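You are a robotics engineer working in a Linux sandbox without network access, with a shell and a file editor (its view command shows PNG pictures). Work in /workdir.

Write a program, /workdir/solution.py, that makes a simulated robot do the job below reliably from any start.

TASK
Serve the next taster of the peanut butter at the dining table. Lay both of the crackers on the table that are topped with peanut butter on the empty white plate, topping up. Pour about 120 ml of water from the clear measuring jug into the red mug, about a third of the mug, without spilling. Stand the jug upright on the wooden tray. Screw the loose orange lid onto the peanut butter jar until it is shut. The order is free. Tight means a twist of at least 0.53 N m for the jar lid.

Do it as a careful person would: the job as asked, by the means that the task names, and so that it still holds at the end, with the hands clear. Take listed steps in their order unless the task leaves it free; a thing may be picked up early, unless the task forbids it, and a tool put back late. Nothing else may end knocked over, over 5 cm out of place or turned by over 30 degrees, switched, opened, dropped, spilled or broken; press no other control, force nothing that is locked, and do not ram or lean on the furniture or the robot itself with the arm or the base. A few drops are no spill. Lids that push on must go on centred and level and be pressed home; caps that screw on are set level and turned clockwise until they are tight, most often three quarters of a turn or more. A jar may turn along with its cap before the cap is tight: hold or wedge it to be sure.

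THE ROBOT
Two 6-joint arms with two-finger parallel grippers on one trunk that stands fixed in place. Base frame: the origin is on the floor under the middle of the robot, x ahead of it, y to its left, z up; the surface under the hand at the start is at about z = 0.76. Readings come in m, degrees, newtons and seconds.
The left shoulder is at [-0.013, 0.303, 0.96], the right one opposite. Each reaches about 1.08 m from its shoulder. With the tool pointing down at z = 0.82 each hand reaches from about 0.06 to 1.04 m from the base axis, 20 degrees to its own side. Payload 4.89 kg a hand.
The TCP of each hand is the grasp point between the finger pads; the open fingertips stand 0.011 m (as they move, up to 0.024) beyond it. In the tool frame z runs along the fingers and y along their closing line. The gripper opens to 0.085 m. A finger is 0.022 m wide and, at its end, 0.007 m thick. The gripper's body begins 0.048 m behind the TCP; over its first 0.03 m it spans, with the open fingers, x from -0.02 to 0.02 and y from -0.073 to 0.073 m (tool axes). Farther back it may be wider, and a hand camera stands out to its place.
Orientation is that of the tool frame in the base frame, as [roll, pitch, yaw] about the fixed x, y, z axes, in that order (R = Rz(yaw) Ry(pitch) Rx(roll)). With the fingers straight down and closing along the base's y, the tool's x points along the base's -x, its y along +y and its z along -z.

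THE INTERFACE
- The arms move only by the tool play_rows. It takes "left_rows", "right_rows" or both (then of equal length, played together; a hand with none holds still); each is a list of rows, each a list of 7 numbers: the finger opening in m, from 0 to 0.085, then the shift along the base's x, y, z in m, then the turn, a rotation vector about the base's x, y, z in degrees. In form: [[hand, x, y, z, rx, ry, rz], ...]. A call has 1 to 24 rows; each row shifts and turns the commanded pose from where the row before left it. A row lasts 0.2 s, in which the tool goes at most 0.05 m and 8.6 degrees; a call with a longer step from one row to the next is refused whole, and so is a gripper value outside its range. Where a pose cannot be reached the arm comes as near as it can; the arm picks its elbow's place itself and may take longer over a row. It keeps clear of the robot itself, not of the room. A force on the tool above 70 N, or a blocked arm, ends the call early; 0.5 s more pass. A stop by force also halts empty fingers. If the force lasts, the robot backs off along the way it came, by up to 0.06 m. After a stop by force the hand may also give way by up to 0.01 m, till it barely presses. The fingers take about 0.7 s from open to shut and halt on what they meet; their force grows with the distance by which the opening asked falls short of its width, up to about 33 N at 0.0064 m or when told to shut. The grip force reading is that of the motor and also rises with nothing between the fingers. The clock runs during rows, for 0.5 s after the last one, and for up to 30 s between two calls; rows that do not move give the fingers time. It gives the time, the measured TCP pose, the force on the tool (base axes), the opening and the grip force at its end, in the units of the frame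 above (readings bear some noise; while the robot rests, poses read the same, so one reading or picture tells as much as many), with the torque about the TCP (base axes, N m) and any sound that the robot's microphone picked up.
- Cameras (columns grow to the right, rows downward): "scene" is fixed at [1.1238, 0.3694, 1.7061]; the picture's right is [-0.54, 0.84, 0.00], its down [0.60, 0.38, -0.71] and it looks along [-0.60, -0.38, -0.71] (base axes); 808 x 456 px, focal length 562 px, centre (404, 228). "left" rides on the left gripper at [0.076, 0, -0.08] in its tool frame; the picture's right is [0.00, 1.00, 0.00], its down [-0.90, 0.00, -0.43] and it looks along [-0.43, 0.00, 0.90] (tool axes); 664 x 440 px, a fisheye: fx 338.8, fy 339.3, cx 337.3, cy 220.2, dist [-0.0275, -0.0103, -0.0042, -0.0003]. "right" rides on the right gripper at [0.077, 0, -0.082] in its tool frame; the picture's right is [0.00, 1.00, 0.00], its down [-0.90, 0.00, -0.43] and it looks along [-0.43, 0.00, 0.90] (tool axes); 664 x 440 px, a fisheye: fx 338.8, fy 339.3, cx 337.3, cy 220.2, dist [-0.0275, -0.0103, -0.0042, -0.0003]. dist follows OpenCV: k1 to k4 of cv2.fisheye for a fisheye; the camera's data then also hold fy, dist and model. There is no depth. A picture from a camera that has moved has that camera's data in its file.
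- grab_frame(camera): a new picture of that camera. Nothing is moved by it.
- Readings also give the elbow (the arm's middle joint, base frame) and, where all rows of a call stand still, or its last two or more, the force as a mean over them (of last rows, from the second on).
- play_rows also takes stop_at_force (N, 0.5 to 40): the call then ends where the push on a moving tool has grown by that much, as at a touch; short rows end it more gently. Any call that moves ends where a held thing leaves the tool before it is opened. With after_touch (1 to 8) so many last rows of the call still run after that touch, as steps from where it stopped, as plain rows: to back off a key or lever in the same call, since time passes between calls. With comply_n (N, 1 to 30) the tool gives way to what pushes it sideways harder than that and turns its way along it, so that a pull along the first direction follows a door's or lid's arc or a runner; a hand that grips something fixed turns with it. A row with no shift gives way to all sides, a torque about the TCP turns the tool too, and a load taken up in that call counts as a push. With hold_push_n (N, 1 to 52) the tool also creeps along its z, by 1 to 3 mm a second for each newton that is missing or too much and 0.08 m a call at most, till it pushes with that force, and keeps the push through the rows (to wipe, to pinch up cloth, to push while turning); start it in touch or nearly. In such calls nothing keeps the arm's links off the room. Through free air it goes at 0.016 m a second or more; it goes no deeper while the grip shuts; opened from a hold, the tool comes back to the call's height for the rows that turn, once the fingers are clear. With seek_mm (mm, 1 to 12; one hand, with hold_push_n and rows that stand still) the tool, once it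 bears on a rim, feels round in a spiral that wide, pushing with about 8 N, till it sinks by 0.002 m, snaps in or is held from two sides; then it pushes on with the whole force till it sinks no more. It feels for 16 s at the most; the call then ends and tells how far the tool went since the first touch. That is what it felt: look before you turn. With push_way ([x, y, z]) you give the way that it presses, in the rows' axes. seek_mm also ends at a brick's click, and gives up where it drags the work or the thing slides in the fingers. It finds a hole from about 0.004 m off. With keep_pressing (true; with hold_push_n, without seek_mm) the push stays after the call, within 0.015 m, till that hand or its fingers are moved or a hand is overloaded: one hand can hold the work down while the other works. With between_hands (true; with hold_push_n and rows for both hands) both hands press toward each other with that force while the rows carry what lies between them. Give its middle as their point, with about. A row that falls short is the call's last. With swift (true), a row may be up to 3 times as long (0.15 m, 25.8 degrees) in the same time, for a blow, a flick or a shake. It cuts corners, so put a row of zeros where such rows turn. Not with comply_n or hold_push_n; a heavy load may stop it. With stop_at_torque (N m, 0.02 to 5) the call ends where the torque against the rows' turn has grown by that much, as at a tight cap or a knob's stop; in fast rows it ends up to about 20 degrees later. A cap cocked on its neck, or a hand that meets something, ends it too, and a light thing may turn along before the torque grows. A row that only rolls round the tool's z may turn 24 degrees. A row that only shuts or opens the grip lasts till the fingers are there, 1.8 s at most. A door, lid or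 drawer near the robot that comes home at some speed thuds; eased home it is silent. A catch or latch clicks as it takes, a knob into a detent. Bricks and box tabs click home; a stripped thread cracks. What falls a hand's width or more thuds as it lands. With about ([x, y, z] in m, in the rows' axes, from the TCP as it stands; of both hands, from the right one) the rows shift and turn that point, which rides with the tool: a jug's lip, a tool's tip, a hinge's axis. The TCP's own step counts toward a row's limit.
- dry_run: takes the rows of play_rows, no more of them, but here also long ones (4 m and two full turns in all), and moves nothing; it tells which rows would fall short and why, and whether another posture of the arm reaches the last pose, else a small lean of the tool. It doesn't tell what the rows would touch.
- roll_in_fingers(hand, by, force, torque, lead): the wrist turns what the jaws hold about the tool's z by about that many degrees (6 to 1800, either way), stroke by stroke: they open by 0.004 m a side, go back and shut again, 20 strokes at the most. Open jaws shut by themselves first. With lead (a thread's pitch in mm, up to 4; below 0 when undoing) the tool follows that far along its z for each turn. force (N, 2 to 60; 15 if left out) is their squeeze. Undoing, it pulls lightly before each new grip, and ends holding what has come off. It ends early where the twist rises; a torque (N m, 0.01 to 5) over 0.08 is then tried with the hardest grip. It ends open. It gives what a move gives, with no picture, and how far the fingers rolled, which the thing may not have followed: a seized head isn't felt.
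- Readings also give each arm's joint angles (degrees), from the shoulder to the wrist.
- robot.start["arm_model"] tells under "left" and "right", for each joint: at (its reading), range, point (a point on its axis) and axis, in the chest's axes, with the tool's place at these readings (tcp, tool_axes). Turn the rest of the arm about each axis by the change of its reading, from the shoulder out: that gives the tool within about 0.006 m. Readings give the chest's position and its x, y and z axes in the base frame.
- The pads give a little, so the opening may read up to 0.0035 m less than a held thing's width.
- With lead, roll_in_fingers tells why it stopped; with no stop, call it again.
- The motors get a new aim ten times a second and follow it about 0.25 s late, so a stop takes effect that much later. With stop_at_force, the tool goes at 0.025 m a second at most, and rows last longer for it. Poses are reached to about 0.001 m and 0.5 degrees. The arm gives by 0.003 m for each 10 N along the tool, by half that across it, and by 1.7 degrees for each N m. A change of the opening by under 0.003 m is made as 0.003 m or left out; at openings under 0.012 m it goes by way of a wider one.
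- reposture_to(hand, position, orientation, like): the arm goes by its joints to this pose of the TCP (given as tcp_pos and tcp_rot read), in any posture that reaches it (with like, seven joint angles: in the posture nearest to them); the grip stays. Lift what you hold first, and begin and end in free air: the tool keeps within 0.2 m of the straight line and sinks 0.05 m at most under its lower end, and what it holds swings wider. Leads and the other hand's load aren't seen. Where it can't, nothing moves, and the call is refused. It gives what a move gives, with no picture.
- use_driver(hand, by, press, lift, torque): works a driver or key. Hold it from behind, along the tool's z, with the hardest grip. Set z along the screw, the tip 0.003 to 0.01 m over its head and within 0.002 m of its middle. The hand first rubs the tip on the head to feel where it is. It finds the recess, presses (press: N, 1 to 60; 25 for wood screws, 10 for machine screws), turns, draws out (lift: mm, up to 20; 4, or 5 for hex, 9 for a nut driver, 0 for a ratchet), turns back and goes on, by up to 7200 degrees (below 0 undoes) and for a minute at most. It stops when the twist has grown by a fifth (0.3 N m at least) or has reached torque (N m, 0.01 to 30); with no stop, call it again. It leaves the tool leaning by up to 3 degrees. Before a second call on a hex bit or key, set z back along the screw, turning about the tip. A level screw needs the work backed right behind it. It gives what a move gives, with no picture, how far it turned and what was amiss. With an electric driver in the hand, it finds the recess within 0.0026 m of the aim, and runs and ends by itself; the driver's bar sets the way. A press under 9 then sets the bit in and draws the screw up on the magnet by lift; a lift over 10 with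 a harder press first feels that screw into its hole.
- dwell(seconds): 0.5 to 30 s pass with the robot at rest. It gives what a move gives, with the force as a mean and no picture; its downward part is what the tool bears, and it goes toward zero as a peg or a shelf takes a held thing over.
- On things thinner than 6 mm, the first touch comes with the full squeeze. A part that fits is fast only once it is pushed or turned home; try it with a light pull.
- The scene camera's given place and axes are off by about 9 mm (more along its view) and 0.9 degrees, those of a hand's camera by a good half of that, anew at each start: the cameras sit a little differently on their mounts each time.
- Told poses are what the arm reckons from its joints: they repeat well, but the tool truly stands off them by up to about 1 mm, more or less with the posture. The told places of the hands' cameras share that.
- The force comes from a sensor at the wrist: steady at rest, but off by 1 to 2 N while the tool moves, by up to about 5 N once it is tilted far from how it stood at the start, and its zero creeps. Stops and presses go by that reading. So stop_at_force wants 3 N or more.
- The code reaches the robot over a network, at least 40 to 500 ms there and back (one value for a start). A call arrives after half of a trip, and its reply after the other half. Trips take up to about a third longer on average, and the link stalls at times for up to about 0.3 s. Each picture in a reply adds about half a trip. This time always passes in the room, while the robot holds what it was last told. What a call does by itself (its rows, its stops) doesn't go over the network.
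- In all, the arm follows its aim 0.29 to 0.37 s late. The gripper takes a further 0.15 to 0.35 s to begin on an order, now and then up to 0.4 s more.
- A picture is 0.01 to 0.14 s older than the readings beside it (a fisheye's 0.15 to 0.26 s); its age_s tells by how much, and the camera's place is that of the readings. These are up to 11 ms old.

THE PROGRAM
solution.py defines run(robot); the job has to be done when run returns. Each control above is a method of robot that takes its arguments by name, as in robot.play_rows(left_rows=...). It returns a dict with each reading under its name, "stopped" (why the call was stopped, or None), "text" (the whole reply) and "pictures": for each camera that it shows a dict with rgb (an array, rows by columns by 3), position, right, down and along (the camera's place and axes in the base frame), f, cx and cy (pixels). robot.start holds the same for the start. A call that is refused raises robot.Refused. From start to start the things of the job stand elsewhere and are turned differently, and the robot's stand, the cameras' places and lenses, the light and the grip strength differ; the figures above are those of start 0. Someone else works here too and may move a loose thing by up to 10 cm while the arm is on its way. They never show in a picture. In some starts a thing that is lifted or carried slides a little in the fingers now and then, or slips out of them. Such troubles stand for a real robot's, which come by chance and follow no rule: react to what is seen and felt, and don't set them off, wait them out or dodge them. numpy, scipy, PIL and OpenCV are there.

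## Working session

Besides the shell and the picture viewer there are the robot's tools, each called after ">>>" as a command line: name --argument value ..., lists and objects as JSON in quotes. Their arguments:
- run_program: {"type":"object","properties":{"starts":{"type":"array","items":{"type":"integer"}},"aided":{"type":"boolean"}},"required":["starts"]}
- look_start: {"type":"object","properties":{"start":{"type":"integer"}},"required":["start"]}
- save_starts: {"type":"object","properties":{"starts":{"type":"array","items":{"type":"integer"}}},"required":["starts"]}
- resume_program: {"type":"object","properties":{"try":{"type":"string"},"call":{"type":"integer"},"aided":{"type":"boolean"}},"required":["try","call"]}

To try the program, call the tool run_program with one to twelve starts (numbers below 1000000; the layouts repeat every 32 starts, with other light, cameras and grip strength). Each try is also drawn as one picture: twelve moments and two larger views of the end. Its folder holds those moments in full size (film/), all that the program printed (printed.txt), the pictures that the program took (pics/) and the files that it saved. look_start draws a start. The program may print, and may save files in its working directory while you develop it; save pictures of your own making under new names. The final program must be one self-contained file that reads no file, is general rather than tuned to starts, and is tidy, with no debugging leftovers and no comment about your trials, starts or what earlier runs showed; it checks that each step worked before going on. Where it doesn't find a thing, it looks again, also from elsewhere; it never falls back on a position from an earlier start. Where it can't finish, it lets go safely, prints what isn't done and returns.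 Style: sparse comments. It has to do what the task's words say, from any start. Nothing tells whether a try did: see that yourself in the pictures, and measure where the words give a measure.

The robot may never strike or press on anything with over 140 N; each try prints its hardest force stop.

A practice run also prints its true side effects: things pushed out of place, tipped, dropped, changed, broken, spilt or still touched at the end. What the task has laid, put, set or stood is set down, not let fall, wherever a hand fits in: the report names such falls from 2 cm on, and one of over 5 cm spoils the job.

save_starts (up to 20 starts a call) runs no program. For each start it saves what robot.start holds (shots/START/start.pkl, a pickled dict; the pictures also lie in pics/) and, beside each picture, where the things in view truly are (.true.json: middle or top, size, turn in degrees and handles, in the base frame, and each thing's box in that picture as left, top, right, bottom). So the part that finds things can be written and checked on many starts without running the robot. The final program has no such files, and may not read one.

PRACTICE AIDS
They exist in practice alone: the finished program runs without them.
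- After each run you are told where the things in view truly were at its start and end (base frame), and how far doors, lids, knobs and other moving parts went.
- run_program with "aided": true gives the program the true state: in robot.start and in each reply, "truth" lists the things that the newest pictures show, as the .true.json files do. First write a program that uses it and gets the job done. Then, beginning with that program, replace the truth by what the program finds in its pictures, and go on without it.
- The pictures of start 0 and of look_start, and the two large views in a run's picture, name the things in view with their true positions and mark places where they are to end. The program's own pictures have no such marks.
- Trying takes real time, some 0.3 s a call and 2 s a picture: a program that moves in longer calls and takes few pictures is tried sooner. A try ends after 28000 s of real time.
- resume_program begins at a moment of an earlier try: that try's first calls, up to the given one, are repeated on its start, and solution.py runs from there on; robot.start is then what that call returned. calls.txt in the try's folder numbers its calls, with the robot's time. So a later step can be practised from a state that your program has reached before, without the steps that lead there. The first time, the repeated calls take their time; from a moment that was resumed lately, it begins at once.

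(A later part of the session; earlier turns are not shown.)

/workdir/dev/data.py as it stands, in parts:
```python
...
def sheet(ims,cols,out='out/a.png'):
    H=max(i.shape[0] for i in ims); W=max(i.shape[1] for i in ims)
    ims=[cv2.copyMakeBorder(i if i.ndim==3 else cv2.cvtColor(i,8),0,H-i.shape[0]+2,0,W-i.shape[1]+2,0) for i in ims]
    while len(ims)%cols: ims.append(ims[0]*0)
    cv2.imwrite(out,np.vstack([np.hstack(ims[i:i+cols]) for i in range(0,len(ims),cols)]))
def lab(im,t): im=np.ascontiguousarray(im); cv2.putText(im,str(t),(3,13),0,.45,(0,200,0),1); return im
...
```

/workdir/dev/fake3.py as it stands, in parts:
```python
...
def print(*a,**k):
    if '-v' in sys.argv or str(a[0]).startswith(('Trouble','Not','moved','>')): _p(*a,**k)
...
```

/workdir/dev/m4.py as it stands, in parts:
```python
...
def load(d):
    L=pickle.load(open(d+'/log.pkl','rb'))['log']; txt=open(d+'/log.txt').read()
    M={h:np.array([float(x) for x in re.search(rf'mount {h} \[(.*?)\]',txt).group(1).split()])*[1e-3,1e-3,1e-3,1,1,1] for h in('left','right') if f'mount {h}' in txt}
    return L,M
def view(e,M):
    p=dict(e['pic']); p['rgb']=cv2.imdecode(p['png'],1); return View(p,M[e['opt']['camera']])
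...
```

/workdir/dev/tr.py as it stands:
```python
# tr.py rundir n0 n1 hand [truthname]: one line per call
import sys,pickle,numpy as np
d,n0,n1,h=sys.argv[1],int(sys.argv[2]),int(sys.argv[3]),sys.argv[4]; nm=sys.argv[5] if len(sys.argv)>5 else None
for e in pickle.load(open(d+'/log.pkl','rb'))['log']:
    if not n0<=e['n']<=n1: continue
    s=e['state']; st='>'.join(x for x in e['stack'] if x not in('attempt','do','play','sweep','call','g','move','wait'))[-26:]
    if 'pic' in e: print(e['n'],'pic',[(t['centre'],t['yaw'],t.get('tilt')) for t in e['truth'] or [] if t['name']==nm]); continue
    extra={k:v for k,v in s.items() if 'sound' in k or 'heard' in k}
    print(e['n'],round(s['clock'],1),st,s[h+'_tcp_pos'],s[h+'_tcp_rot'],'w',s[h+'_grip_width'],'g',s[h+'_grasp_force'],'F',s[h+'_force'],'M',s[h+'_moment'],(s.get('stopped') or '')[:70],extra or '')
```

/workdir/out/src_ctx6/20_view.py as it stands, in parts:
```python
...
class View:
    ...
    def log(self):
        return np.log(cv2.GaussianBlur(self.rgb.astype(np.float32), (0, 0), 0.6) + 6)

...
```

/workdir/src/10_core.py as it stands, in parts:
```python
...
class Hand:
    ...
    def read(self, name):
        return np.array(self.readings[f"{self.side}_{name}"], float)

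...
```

>>> run_program --starts '[2,3,8,13,19,14]' --aided true

```text
start 2: the program ran to its end; ended at 637 s after 376 calls; force stops 0; side effects: none; picture: runs/026_start2/film.png
truly, at the start (base frame, m): topped cracker middle [0.506, -0.384, 0.762], turned -168.0 degrees; snack plate middle [0.62, -0.13, 0.77], turned 180.0 degrees; topped cracker middle [0.507, -0.283, 0.762], turned -48.0 degrees; measuring jug middle [0.327, -0.265, 0.832], turned 59.0 degrees; mug middle [0.301, 0.04, 0.807], turned 31.0 degrees; wooden tray middle [0.438, 0.353, 0.791], turned -95.0 degrees; peanut butter jar middle [0.621, -0.447, 0.808], turned -141.0 degrees; pine cone middle [0.629, -0.759, 0.943], turned -160.0 degrees; pepper shaker cap middle [0.603, -0.732, 0.864], turned 180.0 degrees; brew button middle [0.82, -0.712, 1.02], slid to -0.0 (shut 0.0, open 0.002); salt shaker cap middle [0.663, -0.732, 0.864], turned 180.0 degrees; mini pumpkin middle [0.39, -0.778, 0.957], turned -160.0 degrees; painted pumpkin middle [0.592, -0.868, 0.983], turned 180.0 degrees; vinegar cruet cap middle [0.604, -0.792, 0.864], turned 180.0 degrees; frozen button middle [0.442, -0.724, 0.837], slid to -0.0 (shut 0.0, open 0.002); oil cruet cap middle [0.665, -0.792, 0.864], turned 180.0 degrees
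truly, at the end (base frame, m): topped cracker middle [0.605, -0.162, 0.768], turned -113.0 degrees; snack plate middle [0.62, -0.13, 0.77], turned 180.0 degrees; topped cracker middle [0.633, -0.099, 0.768], turned -115.0 degrees; measuring jug middle [0.432, 0.349, 0.841], turned 14.0 degrees; mug middle [0.301, 0.04, 0.807], turned 31.0 degrees; wooden tray middle [0.438, 0.353, 0.791], turned -95.0 degrees; peanut butter jar middle [0.624, -0.446, 0.808], turned -147.0 degrees; jar lid middle [0.624, -0.446, 0.85], turned 177.0 degrees; brew button middle [0.82, -0.712, 1.02], slid to -0.0 (shut 0.0, open 0.002); pine cone middle [0.629, -0.759, 0.943], turned -160.0 degrees; tasting card middle [0.67, -0.368, 0.76], its own corners [[0.766, -0.321, 0.76], [0.597, -0.29, 0.76], [0.574, -0.414, 0.76], [0.743, -0.445, 0.76]], 100% lying open
truly, parts that move: brew button slides from 0 (shut) to 2 (open) mm: -0 at the start, -0 to -0 on the way, -0 at the end; frozen button slides from 0 (shut) to 2 (open) mm: -0 at the start, -0 to -0 on the way, -0 at the end; browning dial turns from 0 (shut) to 250 (open) degrees: 100 at the start, 100 to 100 on the way, 100 at the end; cancel button slides from 0 (shut) to 2 (open) mm: -0 at the start, -0 to -0 on the way, -0 at the end
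127 served 117.1054
358 Trouble: the jar could not be pinned down

start 3: the program ran to its end; ended at 709 s after 362 calls; force stops 0; side effects: spilled 7 ml or g; something was spilt; picture: runs/026_start3/film.png
truly, at the start (base frame, m): topped cracker middle [0.499, -0.4, 0.762], turned 133.0 degrees; snack plate middle [0.62, -0.08, 0.77], turned 180.0 degrees; topped cracker middle [0.523, -0.484, 0.762], turned -170.0 degrees; measuring jug middle [0.372, -0.156, 0.832], turned -98.0 degrees; mug middle [0.323, 0.181, 0.807], turned 131.0 degrees; wooden tray middle [0.349, 0.417, 0.791], turned -177.0 degrees; peanut butter jar middle [0.639, -0.548, 0.808], turned -63.0 degrees; mini pumpkin middle [0.39, -0.728, 0.957], turned -160.0 degrees; frozen button middle [0.443, -0.674, 0.837], slid to -0.0 (shut 0.0, open 0.002); peanut butter dollop middle [0.524, -0.484, 0.768]; pine cone middle [0.629, -0.709, 0.943], turned -160.0 degrees; peanut butter dollop middle [0.498, -0.399, 0.769]; pepper shaker cap middle [0.603, -0.682, 0.864], turned 180.0 degrees; reheat button middle [0.443, -0.674, 0.813], slid to -0.0 (shut 0.0, open 0.002); browning dial middle [0.371, -0.656, 0.809], turned to 100.0 degrees (shut 0.0, open 250.0); cancel button middle [0.443, -0.674, 0.789], slid to -0.0 (shut 0.0, open 0.002)
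truly, at the end (base frame, m): topped cracker middle [0.626, -0.045, 0.768], turned -103.0 degrees; snack plate middle [0.62, -0.08, 0.77], turned 180.0 degrees; topped cracker middle [0.602, -0.106, 0.768], turned 174.0 degrees; measuring jug middle [0.312, 0.417, 0.841], turned -123.0 degrees; mug middle [0.323, 0.181, 0.807], turned 131.0 degrees; wooden tray middle [0.349, 0.417, 0.791], turned -177.0 degrees; peanut butter jar middle [0.639, -0.55, 0.808], turned -72.0 degrees; brew button middle [0.82, -0.662, 1.02], slid to -0.0 (shut 0.0, open 0.002); jar lid middle [0.639, -0.55, 0.85], turned -143.0 degrees; pine cone middle [0.629, -0.709, 0.943], turned -160.0 degrees; pepper shaker cap middle [0.603, -0.682, 0.864], turned 180.0 degrees; salt shaker cap middle [0.663, -0.682, 0.864], turned 180.0 degrees; coffee maker lid middle [0.842, -0.796, 1.103], turned to -0.0 degrees (shut 0.0, open 100.0)
truly, parts that move: frozen button slides from 0 (shut) to 2 (open) mm: -0 at the start, -0 to -0 on the way, -0 at the end; reheat button slides from 0 (shut) to 2 (open) mm: -0 at the start, -0 to -0 on the way, -0 at the end; browning dial turns from 0 (shut) to 250 (open) degrees: 100 at the start, 100 to 100 on the way, 100 at the end; cancel button slides from 0 (shut) to 2 (open) mm: -0 at the start, -0 to -0 on the way, -0 at the end; brew button slides from 0 (shut) to 2 (open) mm: -0 at the start, -0 to -0 on the way, -0 at the end; coffee maker lid turns from 0 (shut) to 100 (open) degrees: -0 at the start, -0 to -0 on the way, -0 at the end
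120 served 118.872
317 Trouble: the cracker slipped out of the right hand

start 8: the program ran to its end; ended at 658 s after 331 calls; force stops 0; side effects: none; picture: runs/026_start8/film.png
truly, at the start (base frame, m): topped cracker middle [0.676, -0.452, 0.762], turned 112.0 degrees; snack plate middle [0.67, -0.08, 0.77], turned -180.0 degrees; topped cracker middle [0.55, -0.48, 0.762], turned 167.0 degrees; measuring jug middle [0.424, -0.077, 0.832], turned 92.0 degrees; mug middle [0.434, 0.198, 0.807], turned -107.0 degrees; wooden tray middle [0.397, 0.439, 0.791], turned 169.0 degrees; peanut butter jar middle [0.844, -0.147, 0.808], turned 113.0 degrees; peanut butter dollop middle [0.551, -0.481, 0.768]; jar lid middle [0.649, -0.256, 0.77], turned -180.0 degrees; peanut butter dollop middle [0.676, -0.451, 0.769]; mug middle [0.735, 0.255, 0.807], turned 150.0 degrees; mini pumpkin middle [0.44, -0.728, 0.957], turned -160.0 degrees; tasting card middle [0.72, -0.318, 0.76], its own corners [[0.816, -0.271, 0.76], [0.647, -0.24, 0.76], [0.624, -0.364, 0.76], [0.793, -0.395, 0.76]], 100% lying open; frozen button middle [0.493, -0.674, 0.837], slid to -0.0 (shut 0.0, open 0.002); pine cone middle [0.679, -0.709, 0.943], turned -160.0 degrees; pepper shaker cap middle [0.653, -0.682, 0.864], turned -180.0 degrees
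truly, at the end (base frame, m): topped cracker middle [0.682, -0.047, 0.768], turned 73.0 degrees; snack plate middle [0.67, -0.08, 0.77], turned 180.0 degrees; topped cracker middle [0.657, -0.116, 0.768], turned -112.0 degrees; measuring jug middle [0.434, 0.426, 0.841], turned 31.0 degrees; mug middle [0.434, 0.198, 0.807], turned -107.0 degrees; wooden tray middle [0.397, 0.439, 0.791], turned 169.0 degrees; peanut butter jar middle [0.846, -0.146, 0.808], turned 108.0 degrees; brew button middle [0.87, -0.662, 1.02], slid to -0.0 (shut 0.0, open 0.002); pine cone middle [0.679, -0.709, 0.943], turned -160.0 degrees; pepper shaker cap middle [0.653, -0.682, 0.864], turned -180.0 degrees; salt shaker cap middle [0.713, -0.682, 0.864], turned -180.0 degrees; mini pumpkin middle [0.44, -0.728, 0.957], turned -160.0 degrees
truly, parts that move: frozen button slides from 0 (shut) to 2 (open) mm: -0 at the start, -0 to -0 on the way, -0 at the end; brew button slides from 0 (shut) to 2 (open) mm: -0 at the start, -0 to -0 on the way, -0 at the end; stop button slides from 0 (shut) to 2 (open) mm: -0 at the start, -0 to -0 on the way, -0 at the end; reheat button slides from 0 (shut) to 2 (open) mm: -0 at the start, -0 to -0 on the way, -0 at the end; strong button slides from 0 (shut) to 2 (open) mm: -0 at the start, -0 to -0 on the way, -0 at the end; cancel button slides from 0 (shut) to 2 (open) mm: -0 at the start, -0 to -0 on the way, -0 at the end; browning dial turns from 0 (shut) to 250 (open) degrees: 100 at the start, 100 to 100 on the way, 100 at the end
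119 served 117.1054

start 13: the program ran to its end; ended at 681 s after 407 calls; force stops 0; side effects: none; picture: runs/026_start13/film.png
truly, at the start (base frame, m): topped cracker middle [0.611, -0.434, 0.762], turned 47.0 degrees; snack plate middle [0.62, -0.08, 0.77], turned -180.0 degrees; topped cracker middle [0.494, -0.269, 0.762], turned 168.0 degrees; measuring jug middle [0.387, -0.126, 0.832], turned -160.0 degrees; mug middle [0.336, 0.119, 0.807], turned 29.0 degrees; wooden tray middle [0.44, 0.43, 0.791], turned 91.0 degrees; peanut butter jar middle [0.571, -0.534, 0.808], turned 67.0 degrees; peanut butter dollop middle [0.612, -0.433, 0.769]; pine cone middle [0.629, -0.709, 0.943], turned -160.0 degrees; peanut butter dollop middle [0.494, -0.27, 0.768]; pepper shaker cap middle [0.603, -0.682, 0.864], turned -180.0 degrees; mini pumpkin middle [0.39, -0.728, 0.957], turned -160.0 degrees; jar lid middle [0.599, -0.256, 0.77], turned -180.0 degrees; frozen button middle [0.443, -0.674, 0.837], slid to -0.0 (shut 0.0, open 0.002); salt shaker cap middle [0.663, -0.682, 0.864], turned -180.0 degrees; tasting card middle [0.67, -0.318, 0.76], its own corners [[0.766, -0.271, 0.76], [0.597, -0.24, 0.76], [0.574, -0.364, 0.76], [0.743, -0.395, 0.76]], 100% lying open
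truly, at the end (base frame, m): topped cracker middle [0.621, -0.112, 0.768], turned 0.0 degrees; snack plate middle [0.62, -0.08, 0.77], turned 180.0 degrees; topped cracker middle [0.62, -0.044, 0.768], turned -91.0 degrees; measuring jug middle [0.432, 0.427, 0.841], turned 15.0 degrees; mug middle [0.336, 0.119, 0.807], turned 29.0 degrees; wooden tray middle [0.44, 0.43, 0.791], turned 91.0 degrees; peanut butter jar middle [0.573, -0.535, 0.808], turned 58.0 degrees; brew button middle [0.82, -0.662, 1.02], slid to -0.0 (shut 0.0, open 0.002); jar lid middle [0.573, -0.535, 0.85], turned 180.0 degrees; pine cone middle [0.629, -0.709, 0.943], turned -160.0 degrees; pepper shaker cap middle [0.603, -0.682, 0.864], turned -180.0 degrees; salt shaker cap middle [0.663, -0.682, 0.864], turned -180.0 degrees; coffee maker lid middle [0.842, -0.796, 1.103], turned to -0.0 degrees (shut 0.0, open 100.0)
truly, parts that move: frozen button slides from 0 (shut) to 2 (open) mm: -0 at the start, -0 to -0 on the way, -0 at the end; brew button slides from 0 (shut) to 2 (open) mm: -0 at the start, -0 to -0 on the way, -0 at the end; coffee maker lid turns from 0 (shut) to 100 (open) degrees: -0 at the start, -0 to -0 on the way, -0 at the end; browning dial turns from 0 (shut) to 250 (open) degrees: 100 at the start, 100 to 100 on the way, 100 at the end; reheat button slides from 0 (shut) to 2 (open) mm: -0 at the start, -0 to -0 on the way, -0 at the end; cancel button slides from 0 (shut) to 2 (open) mm: -0 at the start, -0 to -0 on the way, -0 at the end
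130 served 116.223
363 Trouble: the jar could not be pinned down
389 Trouble: the jar could not be pinned down

start 19: the program ran to its end; ended at 796 s after 362 calls; force stops 0; side effects: none; picture: runs/026_start19/film.png
truly, at the start (base frame, m): topped cracker middle [0.499, -0.366, 0.762], turned -85.0 degrees; snack plate middle [0.62, -0.08, 0.77], turned -180.0 degrees; topped cracker middle [0.55, -0.447, 0.762], turned 106.0 degrees; measuring jug middle [0.272, -0.19, 0.832], turned 2.0 degrees; mug middle [0.313, 0.018, 0.807], turned 168.0 degrees; wooden tray middle [0.411, 0.424, 0.791], turned 110.0 degrees; peanut butter jar middle [0.782, -0.312, 0.808], turned 10.0 degrees; pine cone middle [0.629, -0.709, 0.943], turned -160.0 degrees; pepper shaker cap middle [0.603, -0.682, 0.864], turned -180.0 degrees; mini pumpkin middle [0.39, -0.728, 0.957], turned -160.0 degrees; salt shaker cap middle [0.663, -0.682, 0.864], turned -180.0 degrees; frozen button middle [0.443, -0.674, 0.837], slid to -0.0 (shut 0.0, open 0.002); brew button middle [0.82, -0.662, 1.02], slid to -0.0 (shut 0.0, open 0.002); vinegar cruet cap middle [0.605, -0.742, 0.864], turned 180.0 degrees; painted pumpkin middle [0.592, -0.818, 0.983], turned 180.0 degrees; peanut butter dollop middle [0.55, -0.448, 0.768]
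truly, at the end (base frame, m): topped cracker middle [0.625, -0.047, 0.768], turned -100.0 degrees; snack plate middle [0.62, -0.08, 0.77], turned 180.0 degrees; topped cracker middle [0.612, -0.119, 0.768], turned 79.0 degrees; measuring jug middle [0.418, 0.428, 0.841], turned -115.0 degrees; mug middle [0.313, 0.018, 0.807], turned 168.0 degrees; wooden tray middle [0.411, 0.424, 0.791], turned 110.0 degrees; peanut butter jar middle [0.783, -0.31, 0.808], turned 6.0 degrees; brew button middle [0.82, -0.662, 1.02], slid to -0.0 (shut 0.0, open 0.002); pine cone middle [0.629, -0.709, 0.943], turned -160.0 degrees; jar lid middle [0.783, -0.31, 0.85], turned -149.0 degrees; pepper shaker cap middle [0.603, -0.682, 0.864], turned -180.0 degrees; salt shaker cap middle [0.663, -0.682, 0.864], turned -180.0 degrees; coffee maker lid middle [0.842, -0.796, 1.103], turned to -0.0 degrees (shut 0.0, open 100.0)
truly, parts that move: frozen button slides from 0 (shut) to 2 (open) mm: -0 at the start, -0 to -0 on the way, -0 at the end; brew button slides from 0 (shut) to 2 (open) mm: -0 at the start, -0 to -0 on the way, -0 at the end; stop button slides from 0 (shut) to 2 (open) mm: -0 at the start, -0 to -0 on the way, -0 at the end; coffee maker lid turns from 0 (shut) to 100 (open) degrees: -0 at the start, -0 to -0 on the way, -0 at the end; browning dial turns from 0 (shut) to 250 (open) degrees: 100 at the start, 100 to 100 on the way, 100 at the end; reheat button slides from 0 (shut) to 2 (open) mm: -0 at the start, -0 to -0 on the way, -0 at the end; cancel button slides from 0 (shut) to 2 (open) mm: -0 at the start, -0 to -0 on the way, -0 at the end; toaster lever slides from 0 (shut) to 60 (open) mm: -0 at the start, -0 to -0 on the way, -0 at the end
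74 Trouble: the left arm has no clear way to [0.3  0.06 1.09]
146 served 118.872

start 14: the program ran to its end; ended at 620 s after 357 calls; force stops 0; side effects: none; picture: runs/026_start14/film.png
truly, at the start (base frame, m): topped cracker middle [0.648, -0.373, 0.762], turned -130.0 degrees; snack plate middle [0.77, 0.07, 0.77], turned 180.0 degrees; topped cracker middle [0.658, -0.293, 0.762], turned 1.0 degrees; measuring jug middle [0.447, -0.183, 0.832], turned -89.0 degrees; mug middle [0.405, 0.191, 0.807], turned -95.0 degrees; wooden tray middle [0.491, 0.477, 0.791], turned -112.0 degrees; peanut butter jar middle [0.823, -0.307, 0.808], turned -61.0 degrees; mini pumpkin middle [0.54, -0.578, 0.957], turned -160.0 degrees; pine cone middle [0.779, -0.559, 0.943], turned -160.0 degrees; frozen button middle [0.593, -0.524, 0.837], slid to -0.0 (shut 0.0, open 0.002); pepper shaker cap middle [0.753, -0.532, 0.864], turned 180.0 degrees; peanut butter dollop middle [0.657, -0.293, 0.768]; peanut butter dollop middle [0.647, -0.374, 0.769]; reheat button middle [0.593, -0.524, 0.813], slid to -0.0 (shut 0.0, open 0.002); silk flower bunch middle [0.524, -0.705, 1.049], turned 180.0 degrees; browning dial middle [0.52, -0.507, 0.809], turned to 100.0 degrees (shut 0.0, open 250.0)
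truly, at the end (base frame, m): topped cracker middle [0.78, 0.036, 0.768], turned 18.0 degrees; snack plate middle [0.77, 0.07, 0.77], turned 180.0 degrees; topped cracker middle [0.756, 0.101, 0.768], turned 24.0 degrees; measuring jug middle [0.496, 0.481, 0.841], turned -136.0 degrees; mug middle [0.405, 0.191, 0.807], turned -95.0 degrees; wooden tray middle [0.491, 0.477, 0.791], turned -112.0 degrees; peanut butter jar middle [0.825, -0.305, 0.808], turned -70.0 degrees; mini pumpkin middle [0.54, -0.578, 0.957], turned -160.0 degrees; silk flower bunch middle [0.524, -0.705, 1.049], turned 180.0 degrees; pine cone middle [0.779, -0.559, 0.943], turned -160.0 degrees; painted pumpkin middle [0.742, -0.668, 0.983], turned 180.0 degrees; vase middle [0.53, -0.699, 0.976], turned 180.0 degrees; pepper shaker cap middle [0.753, -0.532, 0.864], turned 180.0 degrees; frozen button middle [0.593, -0.524, 0.837], slid to -0.0 (shut 0.0, open 0.002); grinder lid middle [0.726, -0.676, 0.91], turned 180.0 degrees; vinegar cruet cap middle [0.755, -0.593, 0.864], turned 180.0 degrees
truly, parts that move: frozen button slides from 0 (shut) to 2 (open) mm: -0 at the start, -0 to -0 on the way, -0 at the end; reheat button slides from 0 (shut) to 2 (open) mm: -0 at the start, -0 to -0 on the way, -0 at the end; browning dial turns from 0 (shut) to 250 (open) degrees: 100 at the start, 100 to 100 on the way, 100 at the end; brew button slides from 0 (shut) to 2 (open) mm: -0 at the start, -0 to -0 on the way, -0 at the end; stop button slides from 0 (shut) to 2 (open) mm: -0 at the start, -0 to -0 on the way, -0 at the end; coffee maker lid turns from 0 (shut) to 100 (open) degrees: -0 at the start, -0 to -0 on the way, -0 at the end; toaster lever slides from 0 (shut) to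 60 (open) mm: -0 at the start, -0 to -0 on the way, -0 at the end; cancel button slides from 0 (shut) to 2 (open) mm: -0 at the start, -0 to -0 on the way, -0 at the end
125 served 119.7562
```

```bash
cd /workdir; sed -n '/gauge jug/,/took jar/p' runs/026_start3/log.txt | cut -c1-120; python3 dev/tr.py runs/026_start3 74 130 right 'measuring jug' | grep -v "^[0-9]* pic \[\]" | sed -e 's/ g [0-9.]* F/ F/' | cut -c1-175
```

```text
  56  114.5 gauge jug 418.6026 0.0575 0.47 err [-1.6  0.2] 1.5
  60  124.5 update jug [ 0.375  -0.1439] off 0.0039 rating 0.53 err [ 0.9 -2.8] -1.6
  70  146.8 took jug right yaw 172 lean 70 w 0.0101 h 0.1331
  73  150.9 update red mug [0.3369 0.1651] off 0.0031 rating 0.68 err [ 1.4 -1.6] 
  77  160.5 update red mug [0.3344 0.1668] off 0.0031 rating 0.71 err [-1.1  0.2] 
  83  171.2 meter 54.9803 None 0.1995 0.0 0.0095
  85  173.3 meter 55.7803 50.8617 0.2417 24.2198 0.0095
  87  175.0 meter 55.7803 40.8463 0.2511 12.0689 0.0095
  89  177.1 meter 56.0803 40.8463 0.5214 0.0 0.0095
  91  179.2 meter 56.7997 44.1756 0.4945 0.0 0.0095
  93  181.3 meter 57.489 54.2185 0.5616 3.1802 0.0095
  95  183.4 meter 57.9425 71.9929 0.4375 6.6232 0.0095
  97  185.5 meter 58.2425 73.6989 0.5467 4.6382 0.0095
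  99  187.5 meter 58.5425 82.264 0.513 2.5052 0.0095
 101  189.6 meter 58.8425 88.294 0.7224 3.5598 0.0095
 103  191.7 meter 59.1425 90.0221 0.6456 1.8472 0.0095
 105  193.8 meter 59.4425 96.0887 0.5535 1.8559 0.0095
 107  195.9 meter 59.7425 101.3114 0.6005 2.6879 0.0095
 109  198.0 meter 60.0425 107.431 0.5634 2.7005 0.0095
 111  199.9 meter 60.0425 109.1847 0.6214 1.9683 0.0095
 113  201.9 meter 60.3425 111.8197 0.5438 1.1253 0.0095
 115  204.0 meter 60.6425 119.7562 0.5197 2.5784 0.0095
 120  214.5 served 118.872
 123  219.6 update tray [0.3488 0.4146] off 0.0011 rating 0.71 err [-0.2 -2.4] -0.3
 131  241.1 feel jug True h 0.1231 foot 0.0175
 142  263.3 update jar [ 0.6379 -0.5479] off 0.0006 rating 0.62 err [-1.1  0.1] 
 148  279.6 took jar right yaw 60 lean 0 w 0.0717 h 0.0894
74 154.5 pour>go [0.3361, -0.0877, 0.9256] [172.6, -69.7, -173.0] w 0.0104 F [-2.2, -2.1, -5.4] M [-0.39, -0.23, -0.26]  
75 159.3 pour>go [0.3361, -0.0882, 0.9256] [172.1, -70.0, -172.5] w 0.0104 F [-2.7, -1.3, -5.2] M [-0.37, -0.24, -0.15]  
76 160.5 pour>confirm>look [0.3361, -0.0882, 0.9256] [172.1, -70.0, -172.5] w 0.0104 F [-2.7, -1.4, -5.4] M [-0.36, -0.21, -0.17]  
77 pic [([0.341, -0.007, 0.893], -86.0, 8)]
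78 165.4 pour>meter>tip [0.3334, -0.0065, 0.9795] [-113.5, -47.4, 120.5] w 0.0095 F [-4.4, -1.4, -5.9] M [-0.1, -0.16, -0.04]  
79 167.7 pour>meter>tip [0.3339, 0.0256, 0.9905] [-106.6, -38.7, 115.6] w 0.0095 F [-3.9, -1.7, -6.0] M [-0.05, -0.12, -0.08]  
80 168.9 pour>meter>look [0.3339, 0.0256, 0.9904] [-106.6, -38.7, 115.6] w 0.0095 F [-3.8, -1.3, -6.0] M [-0.06, -0.12, -0.03]  
81 pic [([0.337, 0.053, 0.908], -85.0, 52)]
82 171.2 pour>meter>tip [0.3333, 0.0338, 1.0003] [-104.8, -34.7, 115.0] w 0.0095 F [-3.8, -2.0, -5.6] M [0.0, -0.14, -0.11]  
83 pic [([0.336, 0.055, 0.915], -84.0, 56)]
84 173.3 pour>meter>tip [0.3333, 0.035, 1.0015] [-104.5, -34.3, 114.5] w 0.0095 F [-4.0, -1.6, -5.7] M [0.0, -0.15, -0.06]  
85 pic [([0.336, 0.055, 0.917], -85.0, 56)]
86 175.0 pour>meter [0.3334, 0.0348, 1.0016] [-104.5, -34.3, 114.4] w 0.0095 F [-4.1, -1.7, -5.9] M [-0.02, -0.12, -0.06]  
87 pic [([0.336, 0.055, 0.917], -85.0, 56)]
88 177.1 pour>meter>tip [0.3332, 0.0345, 1.0031] [-104.1, -33.9, 114.2] w 0.0095 F [-4.5, -1.3, -5.6] M [-0.01, -0.16, -0.01]  
89 pic [([0.336, 0.054, 0.918], -84.0, 57)]
90 179.2 pour>meter>tip [0.334, 0.0377, 1.0036] [-103.7, -33.2, 114.0] w 0.0095 F [-4.3, -1.4, -5.9] M [-0.02, -0.1, -0.01]  
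91 pic [([0.337, 0.056, 0.918], -84.0, 57)]
92 181.3 pour>meter>tip [0.3333, 0.0385, 1.0058] [-103.5, -32.5, 114.2] w 0.0095 F [-4.6, -1.7, -5.4] M [0.03, -0.15, -0.05]  
93 pic [([0.336, 0.056, 0.92], -84.0, 58)]
94 183.4 pour>meter>tip [0.3333, 0.0385, 1.0058] [-103.5, -32.5, 114.2] w 0.0095 F [-4.6, -1.7, -5.3] M [0.03, -0.15, -0.03]  
95 pic [([0.336, 0.056, 0.92], -84.0, 58)]
96 185.5 pour>meter>tip [0.3333, 0.0407, 1.0077] [-102.9, -31.6, 113.4] w 0.0095 F [-4.2, -1.7, -5.5] M [0.02, -0.11, -0.04]  
97 pic [([0.336, 0.057, 0.922], -84.0, 59)]
98 187.5 pour>meter>tip [0.3334, 0.0406, 1.0077] [-102.9, -31.6, 113.4] w 0.0095 F [-4.2, -1.3, -4.9] M [0.03, -0.18, 0.0]  
99 pic [([0.336, 0.057, 0.922], -84.0, 59)]
100 189.6 pour>meter>tip [0.3333, 0.0407, 1.0079] [-102.8, -31.6, 113.9] w 0.0095 F [-4.3, -1.4, -4.9] M [0.04, -0.17, -0.01]  
101 pic [([0.336, 0.057, 0.922], -84.0, 59)]
102 191.7 pour>meter>tip [0.3332, 0.0419, 1.0095] [-102.8, -31.0, 113.5] w 0.0095 F [-4.2, -1.4, -4.8] M [0.04, -0.17, -0.02]  
103 pic [([0.336, 0.057, 0.924], -84.0, 60)]
104 193.8 pour>meter>tip [0.3341, 0.0423, 1.0098] [-102.8, -31.0, 113.5] w 0.0095 F [-4.2, -1.6, -4.6] M [0.04, -0.18, -0.04]  
105 pic [([0.337, 0.058, 0.924], -84.0, 60)]
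106 195.9 pour>meter>tip [0.3325, 0.0443, 1.0102] [-102.3, -30.3, 113.8] w 0.0095 F [-4.3, -1.6, -4.6] M [0.06, -0.16, -0.02]  
107 pic [([0.335, 0.058, 0.924], -83.0, 60)]
108 198.0 pour>meter>tip [0.3332, 0.0433, 1.0105] [-102.0, -30.7, 113.1] w 0.0095 F [-4.2, -1.7, -4.6] M [0.05, -0.16, -0.05]  
109 pic [([0.336, 0.058, 0.924], -83.0, 60)]
110 199.9 pour>meter [0.3332, 0.0433, 1.0105] [-102.0, -30.7, 113.1] w 0.0095 F [-4.3, -1.2, -4.4] M [0.05, -0.19, 0.02]  
111 pic [([0.336, 0.058, 0.924], -83.0, 60)]
112 201.9 pour>meter>tip [0.3339, 0.044, 1.0121] [-102.3, -29.6, 113.3] w 0.0095 F [-4.3, -1.6, -4.8] M [0.05, -0.13, -0.03]  
113 pic [([0.337, 0.057, 0.926], -84.0, 61)]
114 204.0 pour>meter>tip [0.334, 0.0453, 1.0123] [-102.0, -30.0, 113.2] w 0.0095 F [-4.3, -1.4, -4.5] M [0.05, -0.17, 0.0]  
115 pic [([0.337, 0.059, 0.926], -84.0, 61)]
116 206.8 pour>tip [0.3328, 0.0091, 0.9806] [-109.6, -42.7, 117.7] w 0.0095 F [-3.9, -0.9, -3.7] M [-0.02, -0.28, 0.03]  
117 208.6 pour [0.3327, 0.0091, 0.9806] [-109.5, -42.6, 117.7] w 0.0095 F [-3.6, -0.5, -4.1] M [-0.05, -0.2, 0.06]  
118 213.2 pour>tip [0.3333, -0.0864, 0.9257] [172.9, -69.9, -173.5] w 0.0095 F [-2.6, -0.8, -4.0] M [-0.29, -0.21, -0.08]  
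119 214.5 pour>look [0.3334, -0.0864, 0.9257] [173.0, -69.9, -173.5] w 0.0095 F [-2.6, -1.0, -3.8] M [-0.28, -0.26, -0.1]  
120 pic [([0.336, -0.005, 0.894], -87.0, 12)]
121 218.4 stand_jug>settle>go [0.3334, -0.0864, 0.9257] [173.0, -69.9, -173.5] w 0.0095 F [-2.9, -1.1, -3.7] M [-0.26, -0.27, -0.14]  
122 219.6 nd_jug>settle>confirm>look [0.3334, -0.0864, 0.9257] [173.0, -69.9, -173.5] w 0.0095 F [-2.5, -1.0, -3.8] M [-0.28, -0.24, -0.12]  
123 pic [([0.336, -0.005, 0.894], -87.0, 12)]
124 223.5 stand_jug>go [0.3333, -0.0864, 0.9852] [171.7, -70.1, -172.3] w 0.0095 F [-2.4, -1.1, -4.7] M [-0.28, -0.11, -0.13]  
125 227.6 stand_jug>go [0.2991, 0.1308, 0.9853] [172.8, -69.9, 171.5] w 0.0095 F [-2.2, -1.8, -4.0] M [-0.21, -0.13, -0.27]  
126 231.7 stand_jug>go [0.2653, 0.3476, 0.9853] [173.3, -69.9, 156.3] w 0.0095 F [-1.3, -1.3, -4.5] M [-0.19, 0.06, -0.16]  
127 233.4 stand_jug>go [0.265, 0.3471, 0.9641] [172.8, -69.5, 156.8] w 0.0095 F [-0.9, -1.2, -3.5] M [-0.24, 0.01, -0.11]  
128 234.6 stand_jug>look [0.265, 0.3471, 0.9641] [172.8, -69.5, 156.8] w 0.0095 F [-0.9, -0.7, -3.2] M [-0.29, -0.03, -0.07]  
129 pic [([0.306, 0.417, 0.931], -117.0, 13)]
130 236.8 stand_jug>set_down>go [0.2645, 0.3465, 0.9459] [172.8, -69.8, 156.8] w 0.0095 F [-1.1, -0.8, -3.5] M [-0.27, -0.02, -0.08]  
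```

```bash
cd /workdir && python3 - <<'E'
exec(open('/workdir/dev/m4.py').read())
L,M=load('runs/026_start3'); ims=[]
for e in L:
    if 'pic' in e and e['n'] in (77,81,85,93,115,120):
        v=view(e,M); ims.append(lab(cv2.resize(v.rgb[0:330,130:570,::-1],None,fx=1.1,fy=1.1),e['n']))
sheet(ims,3)
E
python3 dev/tr.py runs/026_start3 61 73 right 'measuring jug' | cut -c1-175
```

```text
61 129.1 take_jug>go [0.4326, -0.2512, 0.9199] [-179.5, -69.6, 169.9] w 0.0851 g 0.1 F [-2.3, -0.9, 0.4] M [0.1, -0.23, -0.14]  
62 130.6 take_jug>go [0.4317, -0.2517, 0.8932] [-179.3, -70.3, 169.7] w 0.0851 g 0.1 F [-2.4, -1.4, 0.6] M [0.12, -0.29, -0.19]  
63 131.8 take_jug>look [0.4318, -0.2518, 0.8933] [-179.3, -70.2, 169.7] w 0.0851 g 0.0 F [-2.6, -1.5, 0.4] M [0.14, -0.27, -0.21]  
64 pic [([0.372, -0.156, 0.832], -98.0, 0)]
65 134.8 take_jug>seize>grip [0.4318, -0.2518, 0.8933] [-179.3, -70.2, 169.7] w 0.0316 g 0.0 F [-2.4, -1.0, 0.6] M [0.1, -0.29, -0.14]  
66 138.7 e_jug>seize>enter>approach [0.37, -0.2404, 0.8704] [179.6, -69.9, 170.7] w 0.0316 g 0.0 F [-1.7, -1.3, 0.7] M [0.13, -0.28, -0.16]  
67 140.5 take_jug>seize>enter>grip [0.37, -0.2404, 0.8704] [179.6, -69.9, 170.7] w 0.0176 g 0.0 F [-2.3, -1.2, 0.4] M [0.13, -0.27, -0.17]  
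68 142.7 e_jug>seize>enter>approach [0.3524, -0.2379, 0.8634] [179.4, -70.0, 170.8] w 0.0176 g 0.0 F [-1.2, -3.4, -0.1] M [0.21, -0.15, -0.26]  
69 144.5 take_jug>seize>grip [0.3525, -0.2377, 0.8635] [178.8, -70.2, 171.4] w 0.0101 g 30.0 F [-1.9, -0.8, 1.1] M [0.45, -0.46, -0.21]  
70 146.8 take_jug>seize [0.3576, -0.2391, 0.8931] [174.4, -69.8, 175.6] w 0.0101 g 29.2 F [-2.3, -1.4, -6.0] M [-0.35, -0.04, -0.22]  
71 149.7 pour>settle>go [0.3576, -0.2391, 0.8929] [174.5, -69.7, 175.6] w 0.0101 g 30.2 F [-2.2, -1.1, -6.1] M [-0.36, -0.03, -0.18]  
72 150.9 pour>settle>confirm>look [0.3576, -0.2391, 0.893] [174.5, -69.7, 175.6] w 0.0101 g 29.2 F [-2.3, -1.1, -5.8] M [-0.37, -0.06, -0.17]  
73 pic [([0.375, -0.16, 0.862], -98.0, 1)]
```

View /workdir/out/a.png

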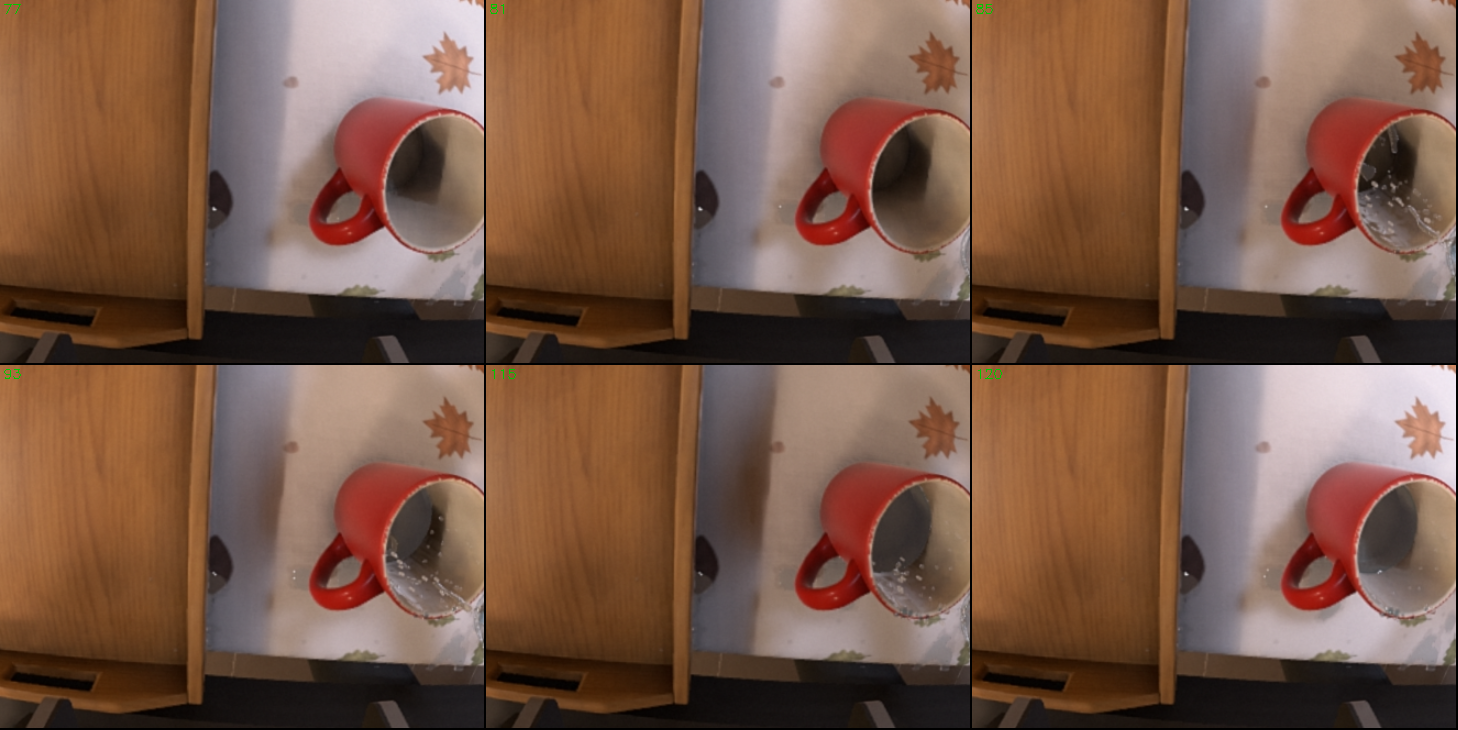

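```bash
cd /workdir && python3 - <<'E'
import pickle,glob
for d in sorted(glob.glob('runs/0*_start*')):
    try: L=pickle.load(open(d+'/log.pkl','rb'))['log']
    except Exception: continue
    held=[e for e in L if 'pic' in e and .008<e['state'].get('right_grip_width',1)<.016 and e['state'].get('right_grasp_force',0)>10]
    r=[e['n'] for e in held if e['opt']['camera']=='right']
    tl=[(e['n'],t['tilt']) for e in held for t in e['truth'] or [] if t['name']=='measuring jug' and 'meter' not in e['stack']]
    if held: print(d[5:],'right pics',len(r),[t for n,t in tl][:8])
E
```

```text
017_start3 right pics 21 [0, 4, 4, 4, 38, 4, 4, 4]
017_start6 right pics 21 [0, 2, 2, 2, 37, 2, 2, 2]
018_start3 right pics 40 [0, 3, 5, 5, 5, 0, 3, 3]
018_start5 right pics 40 [0, 3, 3, 3, 2, 0, 3, 3]
018_start7 right pics 40 [0, 3, 3, 3, 2, 0, 3, 3]
019_start3 right pics 0 [1, 0, 1, 1, 2]
019_start4 right pics 0 [1, 6, 6, 6, 12]
019_start5 right pics 0 [1, 1, 1, 1, 1, 2]
022_start3 right pics 36 [0, 4, 4, 6, 0, 1, 1, 1]
022_start5 right pics 36 [0, 0, 1, 0, 0, 1, 0, 1]
022_start7 right pics 36 [0, 0, 5, 5, 0, 0, 0, 0]
023_start0 right pics 0 [1, 1, 5, 5, 5]
023_start1 right pics 0 [1, 0, 0, 0, 0]
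023_start10 right pics 0 [1, 1, 0, 0, 1]
023_start13 right pics 0 [1, 1, 0, 0, 0, 0, 1, 0]
023_start19 right pics 0 [1, 1, 1, 1, 1]
023_start24 right pics 0 [1, 0, 0, 0, 5]
023_start4 right pics 0 [1, 0, 2, 2, 6]
023_start5 right pics 0 [1, 1, 1, 1, 0]
026_start13 right pics 0 [1, 0, 1, 0, 0]
026_start14 right pics 0 [1, 0, 0, 0, 0]
026_start19 right pics 0 [1, 1, 1, 1, 1, 1]
026_start2 right pics 0 [1, 0, 0, 0, 0]
026_start3 right pics 0 [1, 8, 12, 12, 13]
026_start8 right pics 0 [1, 0, 0, 0, 0]
```

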